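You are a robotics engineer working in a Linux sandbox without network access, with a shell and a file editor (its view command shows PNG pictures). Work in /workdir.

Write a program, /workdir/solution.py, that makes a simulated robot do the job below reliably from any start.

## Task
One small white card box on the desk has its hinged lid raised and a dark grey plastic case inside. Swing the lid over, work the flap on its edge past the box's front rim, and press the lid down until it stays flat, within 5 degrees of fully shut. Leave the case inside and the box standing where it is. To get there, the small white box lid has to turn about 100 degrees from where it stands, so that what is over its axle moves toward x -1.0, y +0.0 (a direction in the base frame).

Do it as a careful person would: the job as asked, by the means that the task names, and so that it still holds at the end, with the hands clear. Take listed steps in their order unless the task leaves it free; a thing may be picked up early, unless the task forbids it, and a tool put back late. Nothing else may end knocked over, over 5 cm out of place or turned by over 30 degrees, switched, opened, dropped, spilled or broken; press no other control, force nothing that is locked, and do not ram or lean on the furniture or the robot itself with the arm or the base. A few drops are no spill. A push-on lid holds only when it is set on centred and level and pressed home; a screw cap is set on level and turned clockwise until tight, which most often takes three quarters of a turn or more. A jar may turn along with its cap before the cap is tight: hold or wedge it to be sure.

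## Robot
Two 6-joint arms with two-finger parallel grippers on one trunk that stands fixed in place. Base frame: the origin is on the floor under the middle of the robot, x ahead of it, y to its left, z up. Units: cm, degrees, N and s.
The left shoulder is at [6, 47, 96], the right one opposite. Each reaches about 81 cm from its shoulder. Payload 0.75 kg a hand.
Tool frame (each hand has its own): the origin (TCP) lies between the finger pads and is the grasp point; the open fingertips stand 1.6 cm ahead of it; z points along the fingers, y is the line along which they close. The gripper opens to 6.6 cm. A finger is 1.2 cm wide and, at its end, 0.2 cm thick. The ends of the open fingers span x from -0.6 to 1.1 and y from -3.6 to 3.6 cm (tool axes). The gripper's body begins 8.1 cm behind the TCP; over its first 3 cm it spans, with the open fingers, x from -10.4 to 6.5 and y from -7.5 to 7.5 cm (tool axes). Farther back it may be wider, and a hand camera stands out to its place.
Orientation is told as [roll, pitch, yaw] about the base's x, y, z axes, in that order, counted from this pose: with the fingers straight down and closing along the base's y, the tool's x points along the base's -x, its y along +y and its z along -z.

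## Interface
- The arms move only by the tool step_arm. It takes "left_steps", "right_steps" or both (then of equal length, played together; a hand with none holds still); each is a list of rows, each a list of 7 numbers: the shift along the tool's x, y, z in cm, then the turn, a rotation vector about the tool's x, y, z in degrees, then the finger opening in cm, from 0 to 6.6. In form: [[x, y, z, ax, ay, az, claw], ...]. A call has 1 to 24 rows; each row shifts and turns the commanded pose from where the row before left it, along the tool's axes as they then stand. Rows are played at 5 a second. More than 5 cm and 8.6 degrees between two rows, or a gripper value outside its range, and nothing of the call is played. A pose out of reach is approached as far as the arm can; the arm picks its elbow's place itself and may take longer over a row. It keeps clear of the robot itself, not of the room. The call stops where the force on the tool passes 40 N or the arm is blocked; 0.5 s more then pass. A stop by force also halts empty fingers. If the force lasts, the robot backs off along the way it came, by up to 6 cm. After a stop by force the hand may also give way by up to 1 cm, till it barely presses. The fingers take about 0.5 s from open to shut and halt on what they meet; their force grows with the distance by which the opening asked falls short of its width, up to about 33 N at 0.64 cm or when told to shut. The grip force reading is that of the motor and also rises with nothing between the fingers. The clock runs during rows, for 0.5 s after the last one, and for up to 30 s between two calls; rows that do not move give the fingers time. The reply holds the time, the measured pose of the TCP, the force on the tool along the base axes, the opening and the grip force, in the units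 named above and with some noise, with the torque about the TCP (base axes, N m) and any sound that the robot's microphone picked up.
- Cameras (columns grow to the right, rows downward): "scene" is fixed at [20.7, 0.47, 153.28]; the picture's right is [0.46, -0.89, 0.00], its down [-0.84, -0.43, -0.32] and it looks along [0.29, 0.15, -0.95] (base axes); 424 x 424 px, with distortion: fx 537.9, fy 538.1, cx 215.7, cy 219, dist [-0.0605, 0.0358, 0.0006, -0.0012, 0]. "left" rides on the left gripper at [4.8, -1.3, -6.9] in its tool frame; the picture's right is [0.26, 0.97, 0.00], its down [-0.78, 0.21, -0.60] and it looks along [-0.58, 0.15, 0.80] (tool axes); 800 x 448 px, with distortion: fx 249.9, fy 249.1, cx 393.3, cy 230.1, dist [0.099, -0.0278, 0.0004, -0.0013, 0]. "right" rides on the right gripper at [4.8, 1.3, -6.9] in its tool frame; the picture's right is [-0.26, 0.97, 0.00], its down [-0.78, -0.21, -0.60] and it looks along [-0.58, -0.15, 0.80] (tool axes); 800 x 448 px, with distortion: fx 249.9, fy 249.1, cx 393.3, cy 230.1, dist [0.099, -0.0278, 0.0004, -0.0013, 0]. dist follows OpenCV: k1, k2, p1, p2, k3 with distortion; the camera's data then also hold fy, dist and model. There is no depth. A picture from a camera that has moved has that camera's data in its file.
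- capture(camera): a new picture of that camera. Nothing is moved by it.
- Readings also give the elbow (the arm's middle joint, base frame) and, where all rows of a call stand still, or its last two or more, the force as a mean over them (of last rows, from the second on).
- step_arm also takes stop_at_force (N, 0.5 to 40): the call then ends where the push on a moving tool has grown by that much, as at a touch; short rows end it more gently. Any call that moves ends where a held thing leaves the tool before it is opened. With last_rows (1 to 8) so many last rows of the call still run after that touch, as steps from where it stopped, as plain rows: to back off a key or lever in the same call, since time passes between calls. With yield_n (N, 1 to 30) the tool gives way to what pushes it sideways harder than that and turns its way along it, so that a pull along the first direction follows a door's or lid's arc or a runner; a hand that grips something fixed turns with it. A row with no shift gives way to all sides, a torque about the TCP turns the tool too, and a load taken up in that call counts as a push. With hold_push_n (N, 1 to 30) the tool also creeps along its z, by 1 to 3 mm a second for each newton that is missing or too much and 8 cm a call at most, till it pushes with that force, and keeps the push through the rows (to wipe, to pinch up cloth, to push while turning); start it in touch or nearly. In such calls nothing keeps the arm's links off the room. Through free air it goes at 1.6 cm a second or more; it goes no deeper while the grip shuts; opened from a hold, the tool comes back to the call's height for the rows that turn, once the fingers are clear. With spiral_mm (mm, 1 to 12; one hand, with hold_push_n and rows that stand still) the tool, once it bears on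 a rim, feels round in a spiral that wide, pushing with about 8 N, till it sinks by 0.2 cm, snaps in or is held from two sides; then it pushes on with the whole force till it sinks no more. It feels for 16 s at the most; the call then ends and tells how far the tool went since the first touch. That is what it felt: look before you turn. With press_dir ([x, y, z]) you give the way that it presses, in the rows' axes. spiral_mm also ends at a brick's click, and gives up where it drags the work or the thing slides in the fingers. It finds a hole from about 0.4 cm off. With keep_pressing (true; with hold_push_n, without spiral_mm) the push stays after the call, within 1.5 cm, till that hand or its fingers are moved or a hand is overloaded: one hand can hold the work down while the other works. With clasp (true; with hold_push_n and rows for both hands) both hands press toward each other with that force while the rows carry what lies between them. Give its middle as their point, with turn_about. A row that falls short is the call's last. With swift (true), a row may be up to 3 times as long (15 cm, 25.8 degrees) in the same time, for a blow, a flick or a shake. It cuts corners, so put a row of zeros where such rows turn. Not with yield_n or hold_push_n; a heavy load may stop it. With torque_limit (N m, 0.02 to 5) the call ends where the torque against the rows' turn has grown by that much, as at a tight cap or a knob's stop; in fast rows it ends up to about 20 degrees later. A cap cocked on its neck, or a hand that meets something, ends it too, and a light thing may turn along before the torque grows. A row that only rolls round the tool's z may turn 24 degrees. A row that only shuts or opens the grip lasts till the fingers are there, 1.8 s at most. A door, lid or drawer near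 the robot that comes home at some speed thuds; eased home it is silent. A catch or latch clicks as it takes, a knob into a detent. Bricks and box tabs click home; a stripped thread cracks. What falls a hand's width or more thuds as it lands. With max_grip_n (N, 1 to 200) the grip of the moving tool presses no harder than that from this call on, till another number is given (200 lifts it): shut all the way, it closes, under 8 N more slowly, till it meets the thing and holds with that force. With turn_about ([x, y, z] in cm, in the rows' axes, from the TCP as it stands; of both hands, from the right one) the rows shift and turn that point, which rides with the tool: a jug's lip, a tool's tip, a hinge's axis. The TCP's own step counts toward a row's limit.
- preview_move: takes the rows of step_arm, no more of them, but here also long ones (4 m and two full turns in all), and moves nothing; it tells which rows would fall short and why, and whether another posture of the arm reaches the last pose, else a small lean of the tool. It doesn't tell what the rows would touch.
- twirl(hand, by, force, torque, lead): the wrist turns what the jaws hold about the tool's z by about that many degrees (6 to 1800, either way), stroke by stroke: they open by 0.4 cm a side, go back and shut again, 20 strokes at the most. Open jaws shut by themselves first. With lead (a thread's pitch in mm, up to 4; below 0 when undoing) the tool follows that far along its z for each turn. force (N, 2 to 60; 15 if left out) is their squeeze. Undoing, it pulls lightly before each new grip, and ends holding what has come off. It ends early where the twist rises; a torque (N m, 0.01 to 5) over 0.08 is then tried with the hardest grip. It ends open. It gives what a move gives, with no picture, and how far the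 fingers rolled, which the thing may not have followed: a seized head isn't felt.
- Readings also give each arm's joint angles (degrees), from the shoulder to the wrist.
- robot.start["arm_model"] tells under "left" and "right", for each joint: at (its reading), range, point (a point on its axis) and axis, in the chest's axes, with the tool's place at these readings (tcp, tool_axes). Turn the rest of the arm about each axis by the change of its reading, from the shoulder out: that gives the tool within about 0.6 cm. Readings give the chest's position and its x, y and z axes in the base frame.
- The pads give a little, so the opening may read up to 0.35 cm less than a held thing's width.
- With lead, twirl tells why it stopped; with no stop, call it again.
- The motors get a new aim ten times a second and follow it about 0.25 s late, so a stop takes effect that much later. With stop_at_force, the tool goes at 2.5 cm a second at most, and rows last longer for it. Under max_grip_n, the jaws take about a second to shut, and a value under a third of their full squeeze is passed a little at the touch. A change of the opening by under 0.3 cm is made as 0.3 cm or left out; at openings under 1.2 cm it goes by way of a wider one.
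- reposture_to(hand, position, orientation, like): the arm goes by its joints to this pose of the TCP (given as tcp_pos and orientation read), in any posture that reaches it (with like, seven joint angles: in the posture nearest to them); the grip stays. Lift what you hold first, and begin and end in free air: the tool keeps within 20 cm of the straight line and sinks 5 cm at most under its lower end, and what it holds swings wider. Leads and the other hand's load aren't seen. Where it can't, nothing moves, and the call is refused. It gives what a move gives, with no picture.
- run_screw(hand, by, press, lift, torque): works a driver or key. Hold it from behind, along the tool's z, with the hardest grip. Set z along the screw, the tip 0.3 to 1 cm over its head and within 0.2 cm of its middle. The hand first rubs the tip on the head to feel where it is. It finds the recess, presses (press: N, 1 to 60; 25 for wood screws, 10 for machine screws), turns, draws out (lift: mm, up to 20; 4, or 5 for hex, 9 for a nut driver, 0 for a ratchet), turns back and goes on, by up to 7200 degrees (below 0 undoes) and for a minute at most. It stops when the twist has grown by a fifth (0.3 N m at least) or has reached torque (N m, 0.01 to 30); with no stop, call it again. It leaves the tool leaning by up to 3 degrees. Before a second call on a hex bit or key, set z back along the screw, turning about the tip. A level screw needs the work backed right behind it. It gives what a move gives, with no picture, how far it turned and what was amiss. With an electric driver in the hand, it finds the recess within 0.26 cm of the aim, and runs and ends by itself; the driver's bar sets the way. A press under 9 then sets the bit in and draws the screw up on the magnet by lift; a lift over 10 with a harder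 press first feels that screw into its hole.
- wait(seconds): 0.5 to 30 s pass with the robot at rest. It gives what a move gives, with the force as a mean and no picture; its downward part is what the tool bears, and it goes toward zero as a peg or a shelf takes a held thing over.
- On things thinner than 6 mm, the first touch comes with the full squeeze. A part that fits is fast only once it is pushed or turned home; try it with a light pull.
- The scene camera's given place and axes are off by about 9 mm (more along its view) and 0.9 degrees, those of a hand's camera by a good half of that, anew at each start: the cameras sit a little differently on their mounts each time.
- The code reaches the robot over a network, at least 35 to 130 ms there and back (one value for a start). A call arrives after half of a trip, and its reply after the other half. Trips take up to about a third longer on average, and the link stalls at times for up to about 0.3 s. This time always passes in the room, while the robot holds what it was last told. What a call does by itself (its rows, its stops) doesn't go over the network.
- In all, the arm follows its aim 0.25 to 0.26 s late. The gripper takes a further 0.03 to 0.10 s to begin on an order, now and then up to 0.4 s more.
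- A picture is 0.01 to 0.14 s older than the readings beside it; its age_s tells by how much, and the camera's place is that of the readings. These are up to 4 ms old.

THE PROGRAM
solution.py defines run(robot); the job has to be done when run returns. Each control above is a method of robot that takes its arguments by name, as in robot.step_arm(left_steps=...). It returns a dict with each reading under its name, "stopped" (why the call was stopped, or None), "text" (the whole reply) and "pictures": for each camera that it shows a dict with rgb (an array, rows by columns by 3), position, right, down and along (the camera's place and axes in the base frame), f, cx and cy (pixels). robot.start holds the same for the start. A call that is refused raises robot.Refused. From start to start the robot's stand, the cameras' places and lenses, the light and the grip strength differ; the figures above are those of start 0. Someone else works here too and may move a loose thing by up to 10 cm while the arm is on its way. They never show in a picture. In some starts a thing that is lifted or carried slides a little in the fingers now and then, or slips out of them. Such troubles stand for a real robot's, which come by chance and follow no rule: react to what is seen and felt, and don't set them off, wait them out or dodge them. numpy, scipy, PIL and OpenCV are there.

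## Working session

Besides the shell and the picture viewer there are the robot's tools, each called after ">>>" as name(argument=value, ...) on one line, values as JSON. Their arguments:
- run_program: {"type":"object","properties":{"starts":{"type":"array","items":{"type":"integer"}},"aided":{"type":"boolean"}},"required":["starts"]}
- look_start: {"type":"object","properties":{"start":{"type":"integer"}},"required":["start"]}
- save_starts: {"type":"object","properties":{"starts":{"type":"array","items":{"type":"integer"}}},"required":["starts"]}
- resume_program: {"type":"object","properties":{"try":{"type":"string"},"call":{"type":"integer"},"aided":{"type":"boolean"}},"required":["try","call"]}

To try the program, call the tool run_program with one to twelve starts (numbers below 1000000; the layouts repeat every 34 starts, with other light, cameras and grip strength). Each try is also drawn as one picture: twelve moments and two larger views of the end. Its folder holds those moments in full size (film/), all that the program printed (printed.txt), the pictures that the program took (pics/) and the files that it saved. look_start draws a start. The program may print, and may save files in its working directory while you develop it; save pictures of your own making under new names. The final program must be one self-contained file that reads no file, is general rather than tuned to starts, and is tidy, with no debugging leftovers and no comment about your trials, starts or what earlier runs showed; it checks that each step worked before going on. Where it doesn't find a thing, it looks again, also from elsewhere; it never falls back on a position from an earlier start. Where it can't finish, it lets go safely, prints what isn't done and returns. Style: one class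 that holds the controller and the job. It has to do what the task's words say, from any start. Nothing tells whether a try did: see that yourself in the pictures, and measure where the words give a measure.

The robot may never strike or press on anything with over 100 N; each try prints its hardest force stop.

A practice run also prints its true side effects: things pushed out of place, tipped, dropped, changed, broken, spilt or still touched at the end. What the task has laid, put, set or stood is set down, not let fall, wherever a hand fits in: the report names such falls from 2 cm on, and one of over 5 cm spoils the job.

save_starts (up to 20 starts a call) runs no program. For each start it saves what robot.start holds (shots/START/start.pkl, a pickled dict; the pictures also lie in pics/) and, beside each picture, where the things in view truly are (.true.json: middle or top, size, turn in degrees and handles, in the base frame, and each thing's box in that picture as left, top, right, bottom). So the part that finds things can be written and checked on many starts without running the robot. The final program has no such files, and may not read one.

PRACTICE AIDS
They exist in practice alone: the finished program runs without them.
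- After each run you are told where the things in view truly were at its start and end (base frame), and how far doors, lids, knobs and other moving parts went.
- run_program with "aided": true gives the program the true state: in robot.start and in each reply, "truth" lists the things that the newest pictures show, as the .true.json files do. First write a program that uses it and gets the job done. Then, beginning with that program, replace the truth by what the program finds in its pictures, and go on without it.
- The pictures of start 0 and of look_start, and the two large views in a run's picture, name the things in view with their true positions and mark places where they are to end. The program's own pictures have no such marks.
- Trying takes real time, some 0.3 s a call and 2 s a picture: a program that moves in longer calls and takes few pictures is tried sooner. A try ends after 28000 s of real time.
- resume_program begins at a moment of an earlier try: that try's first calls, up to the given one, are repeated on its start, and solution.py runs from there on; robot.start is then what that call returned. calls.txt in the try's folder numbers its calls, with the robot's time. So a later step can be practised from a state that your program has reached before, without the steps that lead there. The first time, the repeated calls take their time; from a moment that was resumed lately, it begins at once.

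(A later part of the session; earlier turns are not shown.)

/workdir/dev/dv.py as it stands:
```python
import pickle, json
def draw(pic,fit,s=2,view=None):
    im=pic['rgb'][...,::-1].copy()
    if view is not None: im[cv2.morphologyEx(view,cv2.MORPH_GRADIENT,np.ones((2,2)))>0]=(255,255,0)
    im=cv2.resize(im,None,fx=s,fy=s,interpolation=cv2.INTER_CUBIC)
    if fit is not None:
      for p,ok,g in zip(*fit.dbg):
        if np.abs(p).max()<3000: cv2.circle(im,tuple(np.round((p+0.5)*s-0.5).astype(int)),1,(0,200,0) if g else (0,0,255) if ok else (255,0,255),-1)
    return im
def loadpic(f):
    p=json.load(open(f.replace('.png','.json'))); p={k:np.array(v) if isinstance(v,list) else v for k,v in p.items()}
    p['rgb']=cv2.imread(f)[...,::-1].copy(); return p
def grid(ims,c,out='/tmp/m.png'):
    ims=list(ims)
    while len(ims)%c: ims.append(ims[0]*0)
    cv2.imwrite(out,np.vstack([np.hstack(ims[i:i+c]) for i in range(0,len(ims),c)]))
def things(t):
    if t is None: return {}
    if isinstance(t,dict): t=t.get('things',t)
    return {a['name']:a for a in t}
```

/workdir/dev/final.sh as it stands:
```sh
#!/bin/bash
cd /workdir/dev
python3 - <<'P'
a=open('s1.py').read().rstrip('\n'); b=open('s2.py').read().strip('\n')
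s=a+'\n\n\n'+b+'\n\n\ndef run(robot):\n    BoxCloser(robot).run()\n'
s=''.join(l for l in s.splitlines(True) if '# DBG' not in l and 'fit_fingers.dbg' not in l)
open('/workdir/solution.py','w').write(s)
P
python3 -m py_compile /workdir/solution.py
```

```bash
cd /workdir && cp dev/final_v3.py solution.py && python3 dev/post.py runs/047_start6129 50.4,6,70.6 39/17,19/36 41/17,19/36 43/17,19/36 45/14,16,18/15,25,36 48/10,12,14,16/-2,6,14 50/10,12,14,16/-10,-2,6 52/10,12,14,16/-10,-2,6 54/10,12,14,16/-10,-2,6 57/10,12,14,16/-10,-2,6 59/10,12,14,16/-10,-2,6 61/10,12,14,16,18/-18,-10,-2 64/10,12,14,16/-18,-10,-2 | sed 's/| seek.*//' | cut -c1-150; echo; grep -A32 '== tuck_flap' runs/048_start6129/log.txt | grep -E '#|->' | sed -e 's/skew.*TRUE/TRUE/' -e "s/('L'.*//" | cut -c1-175 | tail -20
```

```text
mount [ 4.99  0.93 -8.24]
39 expected [-8.82 -2.74  6.31] fit [-7.82 -3.81  6.09] lid 12.5 sp 37 [82. 84.  3.] [83. 85.  3.] 0.99 336 yaw 3.0 
41 expected [-5.54  0.55  5.51] fit [-5.5   0.54  5.38] lid 12.0 sp 36 [43. 50.  5.] [43. 50.  5.] 1.00 196 yaw 2.9 
43 expected [-4.44  2.66  3.9 ] fit [-4.4   2.71  3.85] lid 12.0 sp 37 [36. 45.  5.] [37. 45.  5.] 0.99 171 yaw 2.7 
45 expected [-3.32  2.98  3.51] fit [-3.32  3.05  3.46] lid 12.5 sp 6 [32. 41. 15.] [32. 41. 27.] 0.88 164 yaw 2.7 
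48 expected [-2.78  3.37  3.55] fit [-2.92  3.27  3.54] lid 11.5 sp 14 [32. 43.  1.] [32. 43.  1.] 1.00 152 yaw 1.9 
50 expected [-2.84  3.43  3.41] fit [-2.88  3.3   3.42] lid 10.3 sp 6 [32. 45.  0.] [32. 45.  0.] 1.00 154 yaw 1.0 
52 expected [-2.82  3.37  3.54] fit [-2.85  3.28  3.5 ] lid 11.0 sp 4 [32. 44. 24.] [32. 45. 24.] 0.99 199 yaw 0.3 
54 expected [-2.74  3.35  3.65] fit [-2.78  3.29  3.65] lid 12.8 sp -2 [57. 45. 25.] [58. 45. 25.] 0.99 253 yaw -0.3 
57 expected [-2.75  3.31  3.75] fit [-2.76  3.3   3.7 ] lid 13.5 sp -2 [58. 44. 25.] [58. 45. 25.] 0.99 253 yaw -0.5 
59 expected [-2.74  3.32  3.73] fit [-2.75  3.32  3.71] lid 13.6 sp -2 [56. 43. 25.] [58. 44. 25.] 0.98 245 yaw -0.6 
61 expected [-2.53  3.43  3.92] fit [-2.65  3.25  4.05] lid 12.1 sp -20 [59. 45. 26.] [60. 66. 26.] 0.86 238 yaw -0.9 
64 expected [-2.46  3.36  3.35] fit [-2.58  3.46  3.33] lid 14.1 sp -20 [52. 40. 24.] [56. 43. 24.] 0.94 225 yaw -0.9 

  #47 r ok  lid 16.0 sp 3 [59 45 23] [59 46 23] at [-2.72  3.43  3.99] d [-0.04 -0.11  0.04] s 0.26 o 0.09 TRUE [50.3, 6.1, 72.0] -90.0 lid 15.2 splay 4.5
t=55.5 r -> [-2.35  3.3   3.91] err [-0.3   0.25  0.06]   
  #48 r ok  lid 16.2 sp -6 [57 46 25] [59 46 25] at [-2.68  3.48  3.95] d [-0.02 -0.07 -0.02] s 0.30 o 0.08 TRUE [50.3, 6.2, 71.9] -90.0 lid 15.3 splay -4.3
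t=56.8 r -> [-2.26  3.3   3.88] err [-0.18  0.2   0.02]   
  #49 r ok  lid 19.9 sp -20 [58 40 25] [58 43 25] at [-2.5   3.53  3.87] d [-0.07  0.03 -0.03] s 0.72 o 0.07 TRUE [50.3, 6.2, 71.9] -90.0 lid 19.1 splay -20.0
t=59.1 r -> [-2.45  3.3   3.48] err [-0.06  0.02 -0.19]   
  #50 r ok  lid 14.3 sp -18 [50 42 23] [53 43 23] at [-2.63  3.55  3.27] d [-0.12  0.23 -0.02] s 0.77 o 0.08 TRUE [50.5, 6.1, 71.9] -88.0 lid 13.1 splay -19.1
t=62.0 r -> [-2.64  3.3   2.81] err [ 0.01  0.03 -0.  ]   
t=65.4 r -> [-3.9  2.9  3.6] err [-0.09 -0.08 -0.61]   
t=66.7 l -> [4.3 8.  5. ] err [-0.07  0.13 -0.11]   
t=68.5 r -> [-8.  -3.5  6.5] err [-0.01  0.14  0.03]   
t=69.8 l -> [-1. 10.  7.] err [0.13 0.06 0.05]   
  #52 r ok  lid 4.8 sp 37 [74 83  1] [76 85  2] at [-8.52 -3.74  6.44] d [-0.47  0.35  0.26]  TRUE [50.7, 5.9, 71.9] -86.0 lid 4.0 splay -3.1
  #60 l ok  lid 4.2 sp -3 [ 68 131   0] [ 72 131   1] at [-0.55 10.57  6.87] d [ 0.28  0.2  -0.01]  TRUE [50.7, 5.9, 71.9] -86.0 lid 4.0 splay -3.1
t=74.6 l -> [-2.8 18.5 10. ] err [0.06 0.03 0.22]   
t=79.0 l -> [-1.7  2.2  4.4] err [ 0.21 -0.02  0.02]   
  #69 l ok  lid 4.3 sp -4 [64 99  1] [ 67 100   1] at [-1.95  2.2   4.4 ] d [-0.46  0.02 -0.02]  TRUE [50.7, 5.9, 71.9] -86.0 lid 4.0 splay -3.1
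t=83.0 l -> [-1.7  2.2  3.5] err [0.13 0.11 0.  ]   
  #70 l ok  lid 4.3 sp -4 [66 85  1] [69 86  1] at [-1.54  2.3   3.51] d [ 0.02 -0.01  0.01]  TRUE [50.7, 5.9, 71.9] -86.0 lid 4.0 splay -3.1
t=85.2 l -> [-1.7  2.2  3.1] err [0.25 0.16 0.13]   
```

```bash
cd /workdir && python3 dev/post.py runs/047_start6129 50.4,6,70.6 26/14,19,25,33,42,52/36 28/9,12,15,19,22,25,30/36 34/9,12,15,19,22/36 | sed 's/| seek.*//' | cut -c1-150; grep -A9 '== swing_lid' runs/048_start6129/log.txt | sed -e 's/skew.*TRUE/TRUE/' | cut -c1-165; echo; for f in runs/04[1348]_*/log.txt; do awk '/== swing_lid/{s=1} /== back_box/{if(s){print ""}; s=0} s&&/ r ok/{for(i=1;i<=NF;i++) if($i=="TRUE"){printf "%s ", $(NF-2)}}' $f; done | tr '\n' '|'
```

```text
mount [ 4.99  0.93 -8.24]
26 expected [-8.81 -2.72  6.4 ] fit [-7.79 -3.88  6.14] lid 33.5 sp 37 [131.  70.  44.] [132.  88.  45.] 0.92 470 yaw 2.3 
28 expected [-7.79 -3.88  6.12] fit [-7.79 -3.9   6.13] lid 15.1 sp 39 [112.  82.  36.] [118.  86.  36.] 0.96 450 yaw 2.3 
34 expected [-7.8  -3.91  6.08] fit [-7.82 -3.87  6.11] lid 12.5 sp 39 [83. 85.  3.] [84. 86.  3.] 0.99 340 yaw 2.6 
== swing_lid
t=27.1 l -> [5.98 8.5  7.01] err [-0.15 -0.04 -0.11]   
  #35 l ok  lid 101.0 sp 37 [132  13   0] [134  14   0] at [5.81 8.55 7.03] d [-0.02  0.09  0.13]  TRUE [50.4, 6.0, 71.9] -90.0 lid 99.6 splay 36.6
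t=29.2 l -> [6.18 3.   7.36] err [ 0.04  0.17 -0.19]   
t=33.8 l -> [-0.96  3.    5.88] err [ 0.02  0.27 -0.38]   
  #36 r ok  lid 33.4 sp 38 [127  79  45] [129  89  45] at [-7.67 -3.84  6.23] d [ 0.03 -0.02 -0.01]  TRUE [50.4, 6.1, 71.9] -90.0 lid 33.2 splay 36.9
t=36.0 l -> [-1.59  2.93  4.84] err [0.08 0.12 0.  ]   
  #37 r ok  lid 20.8 sp 39 [116  82  37] [119  88  37] at [-7.68 -3.83  6.21] d [-0.01  0.    0.01]  TRUE [50.4, 6.1, 71.9] -90.0 lid 20.6 splay 36.9
t=37.5 l -> [-1.52  3.85  6.34] err [-0.01  0.15 -0.29]   
== back_box

37.5 20.1 |32.9 16.6 |33.7 22.3 18.7 |30.5 17.6 |31.2 20.1 |30.3 20.3 |31.8 22.7 19.7 |33.3 19.8 |31.2 19.5 |30.1 19.6 |30.7 19.3 |32.1 22.3 19.6 |33.9 17.3 |30.2 20.7 |31.1 17.9 |30.7 21.2 19.2 |36.6 18.8 |34.5 18.1 |31.5 19.8 |34.4 19.0 |31.9 19.9 |34.3 22.5 19.0 |33.2 20.6 |
```

```bash
cd /workdir && for f in runs/04[1348]_*/log.txt; do awk '/== swing_lid/{s=1} /== back_box/{if(s==1){printf "%s>", last; s=2}} s==1&&/ r ok/{last=$(NF-2)} s==2&&/ r ok/{printf "%s  ", $(NF-2); s=0}' $f; done; echo; grep -n "goal = self.lid" dev/s2.py
```

```text
20.1>18.7  16.6>15.6  18.7>17.5  17.6>16.6  20.1>18.8  20.3>18.1  19.7>18.9  19.8>16.8  19.5>17.1  19.6>18.4  19.3>16.6  19.6>17.9  17.3>16.8  20.7>18.9  17.9>17.6  19.2>18.5  18.8>17.9  18.1>17.2  19.8>18.8  19.0>18.5  19.9>19.0  19.0>18.2  20.6>18.0  
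329:            goal = self.lid - 0.85 * (self.lid - self.TUCK_LID)
```

```bash
cd /workdir && cp dev/s2.py dev/s2_k.py && sed -i 's|goal = self.lid - 0.85 \* (self.lid - self.TUCK_LID)|goal = (self.lid + self.TUCK_LID) / 2 - 1       # By halves, as a step can overshoot.|' dev/s2.py && dev/final.sh && diff dev/final_v3.py solution.py; cp solution.py dev/final_v4.py; awk 'length>120' solution.py | wc -l; grep -c -E "DBG|lastfit|dbg|truth" solution.py
```

```text
695c695
<             goal = self.lid - 0.85 * (self.lid - self.TUCK_LID)
---
>             goal = (self.lid + self.TUCK_LID) / 2 - 1       # By halves, as a step can overshoot.
0
0
```

>>> run_program(starts=[7140,7141,7142,7143,7144,7145,7146,7149,7152,7174,7177,7165])

```text
start 7140: the program ran to its end; ended at 265 s after 154 calls; force stops 0; side effects: none; picture: runs/049_start7140/film.png
truly, at the start (base frame, cm): small white box lid middle [54.0, 6.1, 76.4], turned to 99.6 degrees (shut 0.0, open 150.0); small white box tuck flap middle [54.1, 6.1, 79.5], turned to -36.6 degrees (shut -40.0, open 20.0); board case middle [50.5, 6.0, 72.0], turned -90.0 degrees; small white box middle [50.4, 6.0, 71.9], turned -90.0 degrees; brown camera box middle [55.5, 5.1, 73.0], turned -91.0 degrees; right clamp knob middle [42.7, 23.7, 63.7], turned to 0.0 degrees (shut 0.0, open 90.0); brown camera box lid middle [57.0, 5.1, 73.0], turned to -0.0 degrees (shut 0.0, open 150.0); right ear cup middle [66.7, 3.1, 75.6], turned to 0.0 degrees (shut 0.0, open 25.0); desk crank middle [40.7, 9.6, 60.2], turned to -0.0 degrees (shut 0.0, open 14400.0); computer mouse middle [45.8, 35.5, 59.0], turned -77.0 degrees; right speaker grille middle [81.1, 28.3, 84.9], turned -91.0 degrees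; mouse mat middle [48.9, 35.4, 56.9], turned -90.0 degrees; left ear cup middle [72.5, 3.1, 75.6], turned to -0.0 degrees (shut 0.0, open -25.0); right key middle [39.6, 47.0, 59.3], slid to -0.0 (shut 0.0, open 0.4); headphones middle [69.6, -3.9, 74.4], turned -90.0 degrees; Up key middle [41.5, 48.9, 59.4], slid to -0.0 (shut 0.0, open 0.4)
truly, at the end (base frame, cm): small white box lid middle [50.6, 6.1, 73.5], turned to 4.2 degrees (shut 0.0, open 150.0); small white box tuck flap middle [47.8, 6.0, 73.2], turned to 3.2 degrees (shut -40.0, open 20.0); board case middle [50.7, 6.1, 72.0], turned -88.0 degrees; small white box middle [50.6, 6.1, 71.9], turned -88.0 degrees; brown camera box middle [55.5, 5.1, 73.0], turned -91.0 degrees; brown camera box lid middle [57.0, 5.1, 73.0], turned to -0.0 degrees (shut 0.0, open 150.0); computer mouse middle [45.8, 35.5, 59.0], turned -77.0 degrees; desk crank middle [40.7, 9.6, 60.2], turned to -0.0 degrees (shut 0.0, open 14400.0)
truly, parts that move: small white box lid turns from 0 (shut) to 150 (open) degrees: 99.6 at the start, 4.2 to 99.6 on the way, 4.2 at the end; small white box tuck flap turns from -40 (shut) to 20 (open) degrees: -36.6 at the start, -36.9 to 20 on the way, 3.2 at the end; right clamp knob turns from 0 (shut) to 90 (open) degrees: 0 at the start, 0 to 0 on the way, 0 at the end; brown camera box lid turns from 0 (shut) to 150 (open) degrees: -0 at the start, -0 to -0 on the way, -0 at the end; right ear cup turns from 0 (shut) to 25 (open) degrees: 0 at the start, 0 to 0 on the way, 0 at the end; desk crank turns from 0 (shut) to 14400 (open) degrees: -0 at the start, -0 to -0 on the way, -0 at the end; left ear cup turns from 0 (shut) to -25 (open) degrees: -0 at the start, -0 to -0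 on the way, -0 at the end; right key slides from 0 (shut) to 4 (open) mm: -0 at the start, -0 to -0 on the way, -0 at the end
Drawing back: the left camera does not show the box where it was.
Drawing back: the left camera does not show the box where it was.
Drawing back: the left camera does not show the box where it was.
Drawing back: the left camera does not show the box where it was.
Drawing back: the left camera does not show the box where it was.
Not done: the box is not known to be shut, as the left camera does not show the box where it was.

start 7141: the program ran to its end; ended at 128 s after 96 calls; force stops 0; side effects: none; picture: runs/049_start7141/film.png
truly, at the start (base frame, cm): small white box lid middle [49.0, -3.9, 76.4], turned to 99.6 degrees (shut 0.0, open 150.0); small white box tuck flap middle [49.1, -3.9, 79.5], turned to -36.6 degrees (shut -40.0, open 20.0); board case middle [45.5, -4.0, 72.0], turned -90.0 degrees; small white box middle [45.4, -4.0, 71.9], turned -90.0 degrees; brown camera box middle [50.5, -4.9, 73.0], turned -91.0 degrees; brown camera box lid middle [52.0, -4.9, 73.0], turned to -0.0 degrees (shut 0.0, open 150.0); right ear cup middle [61.7, -6.9, 75.6], turned to 0.0 degrees (shut 0.0, open 25.0); headphones middle [64.6, -13.9, 74.4], turned -90.0 degrees; left ear cup middle [67.5, -6.9, 75.6], turned to -0.0 degrees (shut 0.0, open -25.0); desk crank middle [35.7, -0.4, 60.2], turned to -0.0 degrees (shut 0.0, open 14400.0); headphone pouch middle [69.5, -9.2, 71.2], turned -90.0 degrees
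truly, at the end (base frame, cm): small white box lid middle [45.4, -3.8, 73.3], turned to -0.0 degrees (shut 0.0, open 150.0); brown camera box middle [50.6, -4.9, 73.0], turned -90.0 degrees; small white box middle [45.4, -3.8, 71.9], turned -88.0 degrees; wooden writing slope middle [50.7, 52.4, 74.1], turned -89.0 degrees; brown camera box lid middle [52.1, -4.9, 73.0], turned to -0.0 degrees (shut 0.0, open 150.0); headphones middle [64.6, -13.9, 74.4], turned -90.0 degrees; right ear cup middle [61.7, -6.9, 75.6], turned to 0.0 degrees (shut 0.0, open 25.0); right key middle [34.6, 37.0, 59.3], slid to -0.0 (shut 0.0, open 0.4); computer mouse middle [40.8, 25.5, 59.0], turned -77.0 degrees; Up key middle [36.5, 38.9, 59.4], slid to -0.0 (shut 0.0, open 0.4); down key middle [34.6, 38.9, 59.3], slid to -0.0 (shut 0.0, open 0.4); left key middle [34.6, 40.8, 59.3], slid to -0.0 (shut 0.0, open 0.4); right speaker grille middle [76.1, 18.3, 84.9], turned -91.0 degrees; mouse mat middle [43.9, 25.4, 56.9], turned -90.0 degrees; left ear cup middle [67.5, -6.9, 75.6], turned to -0.0 degrees (shut 0.0, open -25.0)
truly, parts that move: small white box lid turns from 0 (shut) to 150 (open) degrees: 99.6 at the start, -0 to 99.6 on the way, -0 at the end; small white box tuck flap turns from -40 (shut) to 20 (open) degrees: -36.6 at the start, -36.9 to 20 on the way, -0.2 at the end; brown camera box lid turns from 0 (shut) to 150 (open) degrees: -0 at the start, -0 to -0 on the way, -0 at the end; right ear cup turns from 0 (shut) to 25 (open) degrees: 0 at the start, 0 to 0 on the way, 0 at the end; left ear cup turns from 0 (shut) to -25 (open) degrees: -0 at the start, -0 to -0 on the way, -0 at the end; desk crank turns from 0 (shut) to 14400 (open) degrees: -0 at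 the start, -0 to -0 on the way, -0 at the end; right key slides from 0 (shut) to 4 (open) mm: -0 at the start, -0 to -0 on the way, -0 at the end; Up key slides from 0 (shut) to 4 (open) mm: -0 at the start, -0 to -0 on the way, -0 at the end
The box is shut: its flap is inside and its lid 0.4 degrees from flat.

start 7142: the program ran to its end; ended at 114 s after 88 calls; force stops 0; side effects: none; picture: runs/049_start7142/film.png
truly, at the start (base frame, cm): small white box lid middle [49.0, 1.1, 76.4], turned to 99.6 degrees (shut 0.0, open 150.0); small white box tuck flap middle [49.1, 1.1, 79.5], turned to -36.6 degrees (shut -40.0, open 20.0); board case middle [45.5, 1.0, 72.0], turned -90.0 degrees; brown camera box middle [50.5, 0.1, 73.0], turned -91.0 degrees; small white box middle [45.4, 1.0, 71.9], turned -90.0 degrees; brown camera box lid middle [52.0, 0.1, 73.0], turned to -0.0 degrees (shut 0.0, open 150.0); right ear cup middle [61.7, -1.9, 75.6], turned to 0.0 degrees (shut 0.0, open 25.0); headphones middle [64.6, -8.9, 74.4], turned -90.0 degrees; right speaker grille middle [76.1, 23.3, 84.9], turned -91.0 degrees; left ear cup middle [67.5, -1.9, 75.6], turned to -0.0 degrees (shut 0.0, open -25.0); computer mouse middle [40.8, 30.5, 59.0], turned -77.0 degrees; headphone pouch middle [69.5, -4.2, 71.2], turned -90.0 degrees; desk crank middle [35.7, 4.6, 60.2], turned to -0.0 degrees (shut 0.0, open 14400.0); mouse mat middle [43.9, 30.4, 56.9], turned -90.0 degrees; wooden writing slope middle [50.7, 57.4, 74.1], turned -89.0 degrees; right key middle [34.6, 42.0, 59.3], slid to -0.0 (shut 0.0, open 0.4)
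truly, at the end (base frame, cm): small white box lid middle [45.5, 1.2, 73.3], turned to -0.0 degrees (shut 0.0, open 150.0); small white box middle [45.5, 1.2, 71.9], turned -88.0 degrees; brown camera box middle [50.5, 0.1, 73.0], turned -90.0 degrees; computer mouse middle [40.8, 30.5, 59.0], turned -77.0 degrees; brown camera box lid middle [52.0, 0.1, 73.0], turned to -0.0 degrees (shut 0.0, open 150.0); wooden writing slope middle [50.7, 57.4, 74.1], turned -89.0 degrees; headphones middle [64.6, -8.9, 74.4], turned -90.0 degrees; right key middle [34.6, 42.0, 59.3], slid to -0.0 (shut 0.0, open 0.4); right speaker grille middle [76.1, 23.3, 84.9], turned -91.0 degrees; down key middle [34.6, 43.9, 59.3], slid to -0.0 (shut 0.0, open 0.4); mouse mat middle [43.9, 30.4, 56.9], turned -90.0 degrees; right ear cup middle [61.7, -1.9, 75.6], turned to 0.0 degrees (shut 0.0, open 25.0); left key middle [34.6, 45.8, 59.3], slid to -0.0 (shut 0.0, open 0.4)
truly, parts that move: small white box lid turns from 0 (shut) to 150 (open) degrees: 99.6 at the start, -0 to 99.6 on the way, -0 at the end; small white box tuck flap turns from -40 (shut) to 20 (open) degrees: -36.6 at the start, -36.9 to 20 on the way, -0.2 at the end; brown camera box lid turns from 0 (shut) to 150 (open) degrees: -0 at the start, -0 to -0 on the way, -0 at the end; right ear cup turns from 0 (shut) to 25 (open) degrees: 0 at the start, 0 to 0 on the way, 0 at the end; left ear cup turns from 0 (shut) to -25 (open) degrees: -0 at the start, -0 to -0 on the way, -0 at the end; desk crank turns from 0 (shut) to 14400 (open) degrees: -0 at the start, -0 to -0 on the way, -0 at the end; right key slides from 0 (shut) to 4 (open) mm: -0 at the start, -0 to -0 on the way, -0 at the end; down key slides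 from 0 (shut) to 4 (open) mm: -0 at the start, -0 to -0 on the way, -0 at the end
The box is shut: its flap is inside and its lid 0.0 degrees from flat.

start 7143: the program ran to its end; ended at 119 s after 90 calls; force stops 0; side effects: none; picture: runs/049_start7143/film.png
truly, at the start (base frame, cm): small white box lid middle [54.0, 6.1, 76.4], turned to 99.6 degrees (shut 0.0, open 150.0); small white box tuck flap middle [54.1, 6.1, 79.5], turned to -36.6 degrees (shut -40.0, open 20.0); board case middle [50.5, 6.0, 72.0], turned -90.0 degrees; small white box middle [50.4, 6.0, 71.9], turned -90.0 degrees; brown camera box middle [55.5, 5.1, 73.0], turned -91.0 degrees; brown camera box lid middle [57.0, 5.1, 73.0], turned to -0.0 degrees (shut 0.0, open 150.0); desk crank middle [40.7, 9.6, 60.2], turned to -0.0 degrees (shut 0.0, open 14400.0); computer mouse middle [45.8, 35.5, 59.0], turned -77.0 degrees; headphones middle [69.6, -3.9, 74.4], turned -90.0 degrees; right ear cup middle [66.7, 3.1, 75.6], turned to 0.0 degrees (shut 0.0, open 25.0); mouse mat middle [48.9, 35.4, 56.9], turned -90.0 degrees; right key middle [39.6, 47.0, 59.3], slid to -0.0 (shut 0.0, open 0.4); down key middle [39.6, 48.9, 59.3], slid to -0.0 (shut 0.0, open 0.4); left key middle [39.6, 50.8, 59.3], slid to -0.0 (shut 0.0, open 0.4); left ear cup middle [72.5, 3.1, 75.6], turned to -0.0 degrees (shut 0.0, open -25.0); right speaker grille middle [81.1, 28.3, 84.9], turned -91.0 degrees
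truly, at the end (base frame, cm): small white box lid middle [50.1, 6.3, 73.3], turned to -0.0 degrees (shut 0.0, open 150.0); small white box middle [50.1, 6.3, 71.9], turned -88.0 degrees; brown camera box middle [55.5, 5.1, 73.0], turned -91.0 degrees; brown camera box lid middle [57.0, 5.1, 73.0], turned to -0.0 degrees (shut 0.0, open 150.0); computer mouse middle [45.8, 35.5, 59.0], turned -77.0 degrees; desk crank middle [40.7, 9.6, 60.2], turned to -0.0 degrees (shut 0.0, open 14400.0)
truly, parts that move: small white box lid turns from 0 (shut) to 150 (open) degrees: 99.6 at the start, -0 to 99.6 on the way, -0 at the end; small white box tuck flap turns from -40 (shut) to 20 (open) degrees: -36.6 at the start, -36.9 to 20 on the way, -0.2 at the end; brown camera box lid turns from 0 (shut) to 150 (open) degrees: -0 at the start, -0 to -0 on the way, -0 at the end; desk crank turns from 0 (shut) to 14400 (open) degrees: -0 at the start, -0 to -0 on the way, -0 at the end; right ear cup turns from 0 (shut) to 25 (open) degrees: 0 at the start, 0 to 0 on the way, 0 at the end; right key slides from 0 (shut) to 4 (open) mm: -0 at the start, -0 to -0 on the way, -0 at the end; down key slides from 0 (shut) to 4 (open) mm: -0 at the start, -0 to -0 on the way, -0 at the end; left key slides from 0 (shut) to 4 (open) mm: -0 at the start, -0 to -0 on the way, -0 at the end
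The box is shut: its flap is inside and its lid 0.0 degrees from flat.

start 7144: the program ran to its end; ended at 124 s after 92 calls; force stops 0; side effects: none; picture: runs/049_start7144/film.png
truly, at the start (base frame, cm): small white box lid middle [49.0, -3.9, 76.4], turned to 99.6 degrees (shut 0.0, open 150.0); small white box tuck flap middle [49.1, -3.9, 79.5], turned to -36.6 degrees (shut -40.0, open 20.0); board case middle [45.5, -4.0, 72.0], turned -90.0 degrees; small white box middle [45.4, -4.0, 71.9], turned -90.0 degrees; brown camera box middle [50.5, -4.9, 73.0], turned -91.0 degrees; brown camera box lid middle [52.0, -4.9, 73.0], turned to -0.0 degrees (shut 0.0, open 150.0); right ear cup middle [61.7, -6.9, 75.6], turned to 0.0 degrees (shut 0.0, open 25.0); desk crank middle [35.7, -0.4, 60.2], turned to -0.0 degrees (shut 0.0, open 14400.0); headphones middle [64.6, -13.9, 74.4], turned -90.0 degrees; computer mouse middle [40.8, 25.5, 59.0], turned -77.0 degrees; left ear cup middle [67.5, -6.9, 75.6], turned to -0.0 degrees (shut 0.0, open -25.0); right speaker grille middle [76.1, 18.3, 84.9], turned -91.0 degrees; mouse mat middle [43.9, 25.4, 56.9], turned -90.0 degrees; headphone pouch middle [69.5, -9.2, 71.2], turned -90.0 degrees; right key middle [34.6, 37.0, 59.3], slid to -0.0 (shut 0.0, open 0.4); down key middle [34.6, 38.9, 59.3], slid to -0.0 (shut 0.0, open 0.4)
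truly, at the end (base frame, cm): small white box lid middle [45.7, -3.9, 73.3], turned to -0.0 degrees (shut 0.0, open 150.0); brown camera box middle [50.6, -4.9, 73.0], turned -88.0 degrees; small white box middle [45.7, -3.9, 71.9], turned -85.0 degrees; wooden writing slope middle [50.7, 52.4, 74.1], turned -89.0 degrees; brown camera box lid middle [52.1, -4.8, 73.0], turned to -0.0 degrees (shut 0.0, open 150.0); headphones middle [64.6, -13.9, 74.4], turned -90.0 degrees; right ear cup middle [61.7, -6.9, 75.6], turned to 0.0 degrees (shut 0.0, open 25.0); right key middle [34.6, 37.0, 59.3], slid to -0.0 (shut 0.0, open 0.4); computer mouse middle [40.8, 25.5, 59.0], turned -77.0 degrees; down key middle [34.6, 38.9, 59.3], slid to -0.0 (shut 0.0, open 0.4); left key middle [34.6, 40.8, 59.3], slid to -0.0 (shut 0.0, open 0.4); right ctrl key middle [34.6, 43.4, 59.3], slid to -0.0 (shut 0.0, open 0.4); right speaker grille middle [76.1, 18.3, 84.9], turned -91.0 degrees; mouse mat middle [43.9, 25.4, 56.9], turned -90.0 degrees; menu key middle [34.7, 45.8, 59.3], slid to -0.0 (shut 0.0, open 0.4); left ear cup middle [67.5, -6.9, 75.6], turned to -0.0 degrees (shut 0.0, open -25.0)
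truly, parts that move: small white box lid turns from 0 (shut) to 150 (open) degrees: 99.6 at the start, -0 to 99.6 on the way, -0 at the end; small white box tuck flap turns from -40 (shut) to 20 (open) degrees: -36.6 at the start, -36.9 to 20 on the way, -0.2 at the end; brown camera box lid turns from 0 (shut) to 150 (open) degrees: -0 at the start, -0 to -0 on the way, -0 at the end; right ear cup turns from 0 (shut) to 25 (open) degrees: 0 at the start, 0 to 0 on the way, 0 at the end; desk crank turns from 0 (shut) to 14400 (open) degrees: -0 at the start, -0 to -0 on the way, -0 at the end; left ear cup turns from 0 (shut) to -25 (open) degrees: -0 at the start, -0 to -0 on the way, -0 at the end; right key slides from 0 (shut) to 4 (open) mm: -0 at the start, -0 to -0 on the way, -0 at the end; down key slides from 0 (shut) to 4 (open) mm: -0 at the start, -0 to -0 on the way, -0 at the end
The box is shut: its flap is inside and its lid 0.0 degrees from flat.

start 7145: the program ran to its end; ended at 121 s after 90 calls; force stops 0; side effects: none; picture: runs/049_start7145/film.png
truly, at the start (base frame, cm): small white box lid middle [49.0, 1.1, 76.4], turned to 99.6 degrees (shut 0.0, open 150.0); small white box tuck flap middle [49.1, 1.1, 79.5], turned to -36.6 degrees (shut -40.0, open 20.0); board case middle [45.5, 1.0, 72.0], turned -90.0 degrees; small white box middle [45.4, 1.0, 71.9], turned -90.0 degrees; brown camera box middle [50.5, 0.1, 73.0], turned -91.0 degrees; brown camera box lid middle [52.0, 0.1, 73.0], turned to -0.0 degrees (shut 0.0, open 150.0); right speaker grille middle [76.1, 23.3, 84.9], turned -91.0 degrees; right ear cup middle [61.7, -1.9, 75.6], turned to 0.0 degrees (shut 0.0, open 25.0); computer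 mouse middle [40.8, 30.5, 59.0], turned -77.0 degrees; headphones middle [64.6, -8.9, 74.4], turned -90.0 degrees; left ear cup middle [67.5, -1.9, 75.6], turned to -0.0 degrees (shut 0.0, open -25.0); desk crank middle [35.7, 4.6, 60.2], turned to -0.0 degrees (shut 0.0, open 14400.0); mouse mat middle [43.9, 30.4, 56.9], turned -90.0 degrees; wooden writing slope middle [50.7, 57.4, 74.1], turned -89.0 degrees; right speaker middle [84.8, 23.2, 83.6], turned -91.0 degrees; right key middle [34.6, 42.0, 59.3], slid to -0.0 (shut 0.0, open 0.4)
truly, at the end (base frame, cm): small white box lid middle [45.6, 1.2, 73.3], turned to -0.0 degrees (shut 0.0, open 150.0); small white box middle [45.6, 1.2, 71.9], turned -87.0 degrees; brown camera box middle [50.5, 0.1, 73.0], turned -91.0 degrees; brown camera box lid middle [52.0, 0.1, 73.0], turned to -0.0 degrees (shut 0.0, open 150.0); computer mouse middle [40.8, 30.5, 59.0], turned -77.0 degrees; wooden writing slope middle [50.7, 57.4, 74.1], turned -89.0 degrees; headphones middle [64.6, -8.9, 74.4], turned -90.0 degrees; right speaker grille middle [76.1, 23.3, 84.9], turned -91.0 degrees; right key middle [34.6, 42.0, 59.3], slid to -0.0 (shut 0.0, open 0.4); Up key middle [36.5, 43.9, 59.4], slid to -0.0 (shut 0.0, open 0.4); mouse mat middle [43.9, 30.4, 56.9], turned -90.0 degrees; down key middle [34.6, 43.9, 59.3], slid to -0.0 (shut 0.0, open 0.4); right ear cup middle [61.7, -1.9, 75.6], turned to 0.0 degrees (shut 0.0, open 25.0); left key middle [34.6, 45.8, 59.3], slid to -0.0 (shut 0.0, open 0.4)
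truly, parts that move: small white box lid turns from 0 (shut) to 150 (open) degrees: 99.6 at the start, -0 to 99.6 on the way, -0 at the end; small white box tuck flap turns from -40 (shut) to 20 (open) degrees: -36.6 at the start, -36.9 to 20 on the way, -0.2 at the end; brown camera box lid turns from 0 (shut) to 150 (open) degrees: -0 at the start, -0 to -0 on the way, -0 at the end; right ear cup turns from 0 (shut) to 25 (open) degrees: 0 at the start, 0 to 0 on the way, 0 at the end; left ear cup turns from 0 (shut) to -25 (open) degrees: -0 at the start, -0 to -0 on the way, -0 at the end; desk crank turns from 0 (shut) to 14400 (open) degrees: -0 at the start, -0 to -0 on the way, -0 at the end; right key slides from 0 (shut) to 4 (open) mm: -0 at the start, -0 to -0 on the way, -0 at the end; Up key slides from 0 (shut) to 4 (open) mm: -0 at the start, -0 to -0 on the way, -0 at the end
The box is shut: its flap is inside and its lid 0.1 degrees from flat.

start 7146: the program ran to its end; ended at 121 s after 88 calls; force stops 0; side effects: none; picture: runs/049_start7146/film.png
truly, at the start (base frame, cm): small white box lid middle [54.0, 6.1, 76.4], turned to 99.6 degrees (shut 0.0, open 150.0); small white box tuck flap middle [54.1, 6.1, 79.5], turned to -36.6 degrees (shut -40.0, open 20.0); board case middle [50.5, 6.0, 72.0], turned -90.0 degrees; small white box middle [50.4, 6.0, 71.9], turned -90.0 degrees; brown camera box middle [55.5, 5.1, 73.0], turned -91.0 degrees; brown camera box lid middle [57.0, 5.1, 73.0], turned to -0.0 degrees (shut 0.0, open 150.0); right ear cup middle [66.7, 3.1, 75.6], turned to 0.0 degrees (shut 0.0, open 25.0); desk crank middle [40.7, 9.6, 60.2], turned to -0.0 degrees (shut 0.0, open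 14400.0); headphones middle [69.6, -3.9, 74.4], turned -90.0 degrees; left ear cup middle [72.5, 3.1, 75.6], turned to -0.0 degrees (shut 0.0, open -25.0)
truly, at the end (base frame, cm): small white box lid middle [50.8, 6.2, 73.3], turned to -0.0 degrees (shut 0.0, open 150.0); small white box middle [50.8, 6.2, 71.9], turned -87.0 degrees; brown camera box middle [55.6, 5.1, 73.0], turned -89.0 degrees; brown camera box lid middle [57.1, 5.1, 73.0], turned to -0.0 degrees (shut 0.0, open 150.0); computer mouse middle [45.8, 35.5, 59.0], turned -77.0 degrees; desk crank middle [40.7, 9.6, 60.2], turned to -0.0 degrees (shut 0.0, open 14400.0)
truly, parts that move: small white box lid turns from 0 (shut) to 150 (open) degrees: 99.6 at the start, -0 to 99.6 on the way, -0 at the end; small white box tuck flap turns from -40 (shut) to 20 (open) degrees: -36.6 at the start, -36.9 to 20 on the way, -0.2 at the end; brown camera box lid turns from 0 (shut) to 150 (open) degrees: -0 at the start, -0 to -0 on the way, -0 at the end; right ear cup turns from 0 (shut) to 25 (open) degrees: 0 at the start, 0 to 0 on the way, 0 at the end; desk crank turns from 0 (shut) to 14400 (open) degrees: -0 at the start, -0 to -0 on the way, -0 at the end; left ear cup turns from 0 (shut) to -25 (open) degrees: -0 at the start, -0 to -0 on the way, -0 at the end; right key slides from 0 (shut) to 4 (open) mm: -0 at the start, -0 to -0 on the way, -0 at the end; down key slides from 0 (shut) to 4 (open) mm: -0 at the start, -0 to -0 on the way, -0 at the end
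The box is shut: its flap is inside and its lid 0.0 degrees from flat.

start 7149: the program ran to its end; ended at 124 s after 87 calls; force stops 0; side effects: none; picture: runs/049_start7149/film.png
truly, at the start (base frame, cm): small white box lid middle [54.0, 6.1, 76.4], turned to 99.6 degrees (shut 0.0, open 150.0); small white box tuck flap middle [54.1, 6.1, 79.5], turned to -36.6 degrees (shut -40.0, open 20.0); board case middle [50.5, 6.0, 72.0], turned -90.0 degrees; small white box middle [50.4, 6.0, 71.9], turned -90.0 degrees; brown camera box middle [55.5, 5.1, 73.0], turned -91.0 degrees; brown camera box lid middle [57.0, 5.1, 73.0], turned to -0.0 degrees (shut 0.0, open 150.0); headphones middle [69.6, -3.9, 74.4], turned -90.0 degrees; right ear cup middle [66.7, 3.1, 75.6], turned to 0.0 degrees (shut 0.0, open 25.0); desk crank middle [40.7, 9.6, 60.2], turned to -0.0 degrees (shut 0.0, open 14400.0); left ear cup middle [72.5, 3.1, 75.6], turned to -0.0 degrees (shut 0.0, open -25.0)
truly, at the end (base frame, cm): small white box lid middle [51.2, 5.8, 73.3], turned to -0.0 degrees (shut 0.0, open 150.0); small white box middle [51.2, 5.8, 71.9], turned -82.0 degrees; brown camera box middle [56.2, 5.1, 73.0], turned -79.0 degrees; brown camera box lid middle [57.6, 5.4, 73.0], turned to -0.0 degrees (shut 0.0, open 150.0); computer mouse middle [45.8, 35.5, 59.0], turned -77.0 degrees; desk crank middle [40.7, 9.6, 60.2], turned to -0.0 degrees (shut 0.0, open 14400.0)
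truly, parts that move: small white box lid turns from 0 (shut) to 150 (open) degrees: 99.6 at the start, -0 to 99.6 on the way, -0 at the end; small white box tuck flap turns from -40 (shut) to 20 (open) degrees: -36.6 at the start, -36.9 to 20 on the way, -0.2 at the end; brown camera box lid turns from 0 (shut) to 150 (open) degrees: -0 at the start, -0 to -0 on the way, -0 at the end; right ear cup turns from 0 (shut) to 25 (open) degrees: 0 at the start, 0 to 0 on the way, 0 at the end; desk crank turns from 0 (shut) to 14400 (open) degrees: -0 at the start, -0 to -0 on the way, -0 at the end; left ear cup turns from 0 (shut) to -25 (open) degrees: -0 at the start, -0 to -0 on the way, -0 at the end; right key slides from 0 (shut) to 4 (open) mm: -0 at the start, -0 to -0 on the way, -0 at the end
The box is shut: its flap is inside and its lid 0.1 degrees from flat.

start 7152: the program ran to its end; ended at 124 s after 88 calls; force stops 0; side effects: none; picture: runs/049_start7152/film.png
truly, at the start (base frame, cm): small white box lid middle [54.0, 6.1, 76.4], turned to 99.6 degrees (shut 0.0, open 150.0); small white box tuck flap middle [54.1, 6.1, 79.5], turned to -36.6 degrees (shut -40.0, open 20.0); board case middle [50.5, 6.0, 72.0], turned -90.0 degrees; small white box middle [50.4, 6.0, 71.9], turned -90.0 degrees; brown camera box middle [55.5, 5.1, 73.0], turned -91.0 degrees; brown camera box lid middle [57.0, 5.1, 73.0], turned to -0.0 degrees (shut 0.0, open 150.0); desk crank middle [40.7, 9.6, 60.2], turned to -0.0 degrees (shut 0.0, open 14400.0); right ear cup middle [66.7, 3.1, 75.6], turned to 0.0 degrees (shut 0.0, open 25.0); computer mouse middle [45.8, 35.5, 59.0], turned -77.0 degrees; headphones middle [69.6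, -3.9, 74.4], turned -90.0 degrees; left ear cup middle [72.5, 3.1, 75.6], turned to -0.0 degrees (shut 0.0, open -25.0); mouse mat middle [48.9, 35.4, 56.9], turned -90.0 degrees
truly, at the end (base frame, cm): small white box lid middle [50.8, 6.0, 73.3], turned to -0.0 degrees (shut 0.0, open 150.0); small white box middle [50.8, 6.0, 71.9], turned -85.0 degrees; brown camera box middle [55.6, 5.1, 73.0], turned -88.0 degrees; brown camera box lid middle [57.1, 5.1, 73.0], turned to -0.0 degrees (shut 0.0, open 150.0); computer mouse middle [45.8, 35.5, 59.0], turned -77.0 degrees; desk crank middle [40.7, 9.6, 60.2], turned to -0.0 degrees (shut 0.0, open 14400.0); right key middle [39.6, 47.0, 59.3], slid to -0.0 (shut 0.0, open 0.4)
truly, parts that move: small white box lid turns from 0 (shut) to 150 (open) degrees: 99.6 at the start, -0 to 99.6 on the way, -0 at the end; small white box tuck flap turns from -40 (shut) to 20 (open) degrees: -36.6 at the start, -36.9 to 20 on the way, -0.2 at the end; brown camera box lid turns from 0 (shut) to 150 (open) degrees: -0 at the start, -0 to -0 on the way, -0 at the end; desk crank turns from 0 (shut) to 14400 (open) degrees: -0 at the start, -0 to -0 on the way, -0 at the end; right ear cup turns from 0 (shut) to 25 (open) degrees: 0 at the start, 0 to 0 on the way, 0 at the end; left ear cup turns from 0 (shut) to -25 (open) degrees: -0 at the start, -0 to -0 on the way, -0 at the end; right key slides from 0 (shut) to 4 (open) mm: -0 at the start, -0 to -0 on the way, -0 at the end; Up key slides from 0 (shut) to 4 (open) mm: -0 at the start, -0 to -0 on the way, -0 at the end
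The box is shut: its flap is inside and its lid 0.0 degrees from flat.

start 7174: the program ran to its end; ended at 114 s after 81 calls; force stops 0; side effects: none; picture: runs/049_start7174/film.png
truly, at the start (base frame, cm): small white box lid middle [54.0, 6.1, 76.4], turned to 99.6 degrees (shut 0.0, open 150.0); small white box tuck flap middle [54.1, 6.1, 79.5], turned to -36.6 degrees (shut -40.0, open 20.0); board case middle [50.5, 6.0, 72.0], turned -90.0 degrees; small white box middle [50.4, 6.0, 71.9], turned -90.0 degrees; brown camera box middle [55.5, 5.1, 73.0], turned -91.0 degrees; brown camera box lid middle [57.0, 5.1, 73.0], turned to -0.0 degrees (shut 0.0, open 150.0); desk crank middle [40.7, 9.6, 60.2], turned to -0.0 degrees (shut 0.0, open 14400.0); right ear cup middle [66.7, 3.1, 75.6], turned to 0.0 degrees (shut 0.0, open 25.0); headphones middle [69.6, -3.9, 74.4], turned -90.0 degrees; computer mouse middle [45.8, 35.5, 59.0], turned -77.0 degrees; mouse mat middle [48.9, 35.4, 56.9], turned -90.0 degrees; left ear cup middle [72.5, 3.1, 75.6], turned to -0.0 degrees (shut 0.0, open -25.0); right key middle [39.6, 47.0, 59.3], slid to -0.0 (shut 0.0, open 0.4); down key middle [39.6, 48.9, 59.3], slid to -0.0 (shut 0.0, open 0.4); right speaker grille middle [81.1, 28.3, 84.9], turned -91.0 degrees; headphone pouch middle [74.5, 0.9, 71.2], turned -90.0 degrees
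truly, at the end (base frame, cm): small white box lid middle [50.7, 6.1, 73.3], turned to -0.0 degrees (shut 0.0, open 150.0); small white box middle [50.7, 6.1, 71.9], turned -86.0 degrees; brown camera box middle [55.6, 5.1, 73.0], turned -89.0 degrees; brown camera box lid middle [57.1, 5.2, 73.0], turned to -0.0 degrees (shut 0.0, open 150.0); computer mouse middle [45.8, 35.5, 59.0], turned -77.0 degrees; desk crank middle [40.7, 9.6, 60.2], turned to -0.0 degrees (shut 0.0, open 14400.0); right key middle [39.6, 47.0, 59.3], slid to -0.0 (shut 0.0, open 0.4)
truly, parts that move: small white box lid turns from 0 (shut) to 150 (open) degrees: 99.6 at the start, -0 to 99.6 on the way, -0 at the end; small white box tuck flap turns from -40 (shut) to 20 (open) degrees: -36.6 at the start, -36.9 to 20 on the way, -0.2 at the end; brown camera box lid turns from 0 (shut) to 150 (open) degrees: -0 at the start, -0 to -0 on the way, -0 at the end; desk crank turns from 0 (shut) to 14400 (open) degrees: -0 at the start, -0 to -0 on the way, -0 at the end; right ear cup turns from 0 (shut) to 25 (open) degrees: 0 at the start, 0 to 0 on the way, 0 at the end; left ear cup turns from 0 (shut) to -25 (open) degrees: -0 at the start, -0 to -0 on the way, -0 at the end; right key slides from 0 (shut) to 4 (open) mm: -0 at the start, -0 to -0 on the way, -0 at the end; down key slides from 0 (shut) to 4 (open) mm: -0 at the start, -0 to -0 on the way, -0 at the end
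The box is shut: its flap is inside and its lid 0.0 degrees from flat.

start 7177: the program ran to its end; ended at 110 s after 81 calls; force stops 0; side effects: none; picture: runs/049_start7177/film.png
truly, at the start (base frame, cm): small white box lid middle [54.0, 6.1, 76.4], turned to 99.6 degrees (shut 0.0, open 150.0); small white box tuck flap middle [54.1, 6.1, 79.5], turned to -36.6 degrees (shut -40.0, open 20.0); board case middle [50.5, 6.0, 72.0], turned -90.0 degrees; small white box middle [50.4, 6.0, 71.9], turned -90.0 degrees; brown camera box middle [55.5, 5.1, 73.0], turned -91.0 degrees; brown camera box lid middle [57.0, 5.1, 73.0], turned to -0.0 degrees (shut 0.0, open 150.0); right speaker grille middle [81.1, 28.3, 84.9], turned -91.0 degrees; mouse mat middle [48.9, 35.4, 56.9], turned -90.0 degrees; wooden writing slope middle [55.6, 62.4, 74.1], turned -89.0 degrees; right ear cup middle [66.7, 3.1, 75.6], turned to 0.0 degrees (shut 0.0, open 25.0); headphones middle [69.6, -3.9, 74.4], turned -90.0 degrees; right key middle [39.6, 47.0, 59.3], slid to -0.0 (shut 0.0, open 0.4); desk crank middle [40.7, 9.6, 60.2], turned to -0.0 degrees (shut 0.0, open 14400.0); left ear cup middle [72.5, 3.1, 75.6], turned to -0.0 degrees (shut 0.0, open -25.0); right speaker middle [89.8, 28.2, 83.6], turned -91.0 degrees; headphone pouch middle [74.5, 0.9, 71.2], turned -90.0 degrees
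truly, at the end (base frame, cm): small white box lid middle [50.4, 6.2, 73.3], turned to -0.0 degrees (shut 0.0, open 150.0); small white box middle [50.4, 6.2, 71.9], turned -87.0 degrees; brown camera box middle [55.5, 5.1, 73.0], turned -91.0 degrees; brown camera box lid middle [57.0, 5.1, 73.0], turned to -0.0 degrees (shut 0.0, open 150.0); computer mouse middle [45.8, 35.5, 59.0], turned -77.0 degrees; desk crank middle [40.7, 9.6, 60.2], turned to -0.0 degrees (shut 0.0, open 14400.0)
truly, parts that move: small white box lid turns from 0 (shut) to 150 (open) degrees: 99.6 at the start, -0 to 99.6 on the way, -0 at the end; small white box tuck flap turns from -40 (shut) to 20 (open) degrees: -36.6 at the start, -36.9 to 20 on the way, -0.2 at the end; brown camera box lid turns from 0 (shut) to 150 (open) degrees: -0 at the start, -0 to -0 on the way, -0 at the end; right ear cup turns from 0 (shut) to 25 (open) degrees: 0 at the start, 0 to 0 on the way, 0 at the end; right key slides from 0 (shut) to 4 (open) mm: -0 at the start, -0 to -0 on the way, -0 at the end; desk crank turns from 0 (shut) to 14400 (open) degrees: -0 at the start, -0 to -0 on the way, -0 at the end; left ear cup turns from 0 (shut) to -25 (open) degrees: -0 at the start, -0 to -0 on the way, -0 at the end
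The box is shut: its flap is inside and its lid 0.1 degrees from flat.

start 7165: the program ran to its end; ended at 118 s after 86 calls; force stops 0; side effects: none; picture: runs/049_start7165/film.png
truly, at the start (base frame, cm): small white box lid middle [49.0, -3.9, 76.4], turned to 99.6 degrees (shut 0.0, open 150.0); small white box tuck flap middle [49.1, -3.9, 79.5], turned to -36.6 degrees (shut -40.0, open 20.0); board case middle [45.5, -4.0, 72.0], turned -90.0 degrees; brown camera box middle [50.5, -4.9, 73.0], turned -91.0 degrees; small white box middle [45.4, -4.0, 71.9], turned -90.0 degrees; brown camera box lid middle [52.0, -4.9, 73.0], turned to -0.0 degrees (shut 0.0, open 150.0); headphones middle [64.6, -13.9, 74.4], turned -90.0 degrees; right ear cup middle [61.7, -6.9, 75.6], turned to 0.0 degrees (shut 0.0, open 25.0); left ear cup middle [67.5, -6.9, 75.6], turned to -0.0 degrees (shut 0.0, open -25.0); headphone pouch middle [69.5, -9.2, 71.2], turned -90.0 degrees; desk crank middle [35.7, -0.4, 60.2], turned to -0.0 degrees (shut 0.0, open 14400.0)
truly, at the end (base frame, cm): small white box lid middle [45.2, -3.6, 73.3], turned to -0.0 degrees (shut 0.0, open 150.0); brown camera box middle [50.5, -4.9, 73.0], turned -91.0 degrees; small white box middle [45.2, -3.6, 71.9], turned -93.0 degrees; wooden writing slope middle [50.7, 52.4, 74.1], turned -89.0 degrees; brown camera box lid middle [52.0, -4.9, 73.0], turned to -0.0 degrees (shut 0.0, open 150.0); headphones middle [64.6, -13.9, 74.4], turned -90.0 degrees; right ear cup middle [61.7, -6.9, 75.6], turned to 0.0 degrees (shut 0.0, open 25.0); right key middle [34.6, 37.0, 59.3], slid to -0.0 (shut 0.0, open 0.4); computer mouse middle [40.8, 25.5, 59.0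], turned -77.0 degrees; Up key middle [36.5, 38.9, 59.4], slid to -0.0 (shut 0.0, open 0.4); down key middle [34.6, 38.9, 59.3], slid to -0.0 (shut 0.0, open 0.4); left key middle [34.6, 40.8, 59.3], slid to -0.0 (shut 0.0, open 0.4); right ctrl key middle [34.6, 43.4, 59.3], slid to -0.0 (shut 0.0, open 0.4); right speaker grille middle [76.1, 18.3, 84.9], turned -91.0 degrees; mouse mat middle [43.9, 25.4, 56.9], turned -90.0 degrees; right shift key middle [36.6, 44.8, 59.4], slid to -0.0 (shut 0.0, open 0.4)
truly, parts that move: small white box lid turns from 0 (shut) to 150 (open) degrees: 99.6 at the start, -0 to 99.6 on the way, -0 at the end; small white box tuck flap turns from -40 (shut) to 20 (open) degrees: -36.6 at the start, -36.9 to 20 on the way, -0.2 at the end; brown camera box lid turns from 0 (shut) to 150 (open) degrees: -0 at the start, -0 to -0 on the way, -0 at the end; right ear cup turns from 0 (shut) to 25 (open) degrees: 0 at the start, 0 to 0 on the way, 0 at the end; left ear cup turns from 0 (shut) to -25 (open) degrees: -0 at the start, -0 to -0 on the way, -0 at the end; desk crank turns from 0 (shut) to 14400 (open) degrees: -0 at the start, -0 to -0 on the way, -0 at the end; right key slides from 0 (shut) to 4 (open) mm: -0 at the start, -0 to -0 on the way, -0 at the end; Up key slides from 0 (shut) to 4 (open) mm: -0 at the start, -0 to -0 on the way, -0 at the end
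The box is shut: its flap is inside and its lid 0.1 degrees from flat.
```

```bash
cd /workdir && ls runs/049_start7140/pics | grep left.png | cut -c1-3 | tr '\n' ' '; python3 - <<'E'
import glob,cv2,numpy as np
fs=sorted(glob.glob('/workdir/runs/049_start7140/pics/*_left.png')); ims=[]; seen=[]
keep=[f for i,f in enumerate(fs) if i==0 or int(f[-12:-9])-int(fs[i-1][-12:-9])>1]
for f in keep[:12]:
    im=cv2.resize(cv2.imread(f),(400,224)); cv2.putText(im,f[-12:-4],(5,20),0,0.6,(0,0,255),2); ims.append(im)
while len(ims)%3: ims.append(ims[0]*0)
cv2.imwrite('/tmp/m.png',np.vstack([np.hstack(ims[i:i+3]) for i in range(0,len(ims),3)]))
E
```

```text
000 008 014 018 023 035 075 078 081 099 102 105 108 123 126 129 132 147 150 152 156 170 173 175 178 
```

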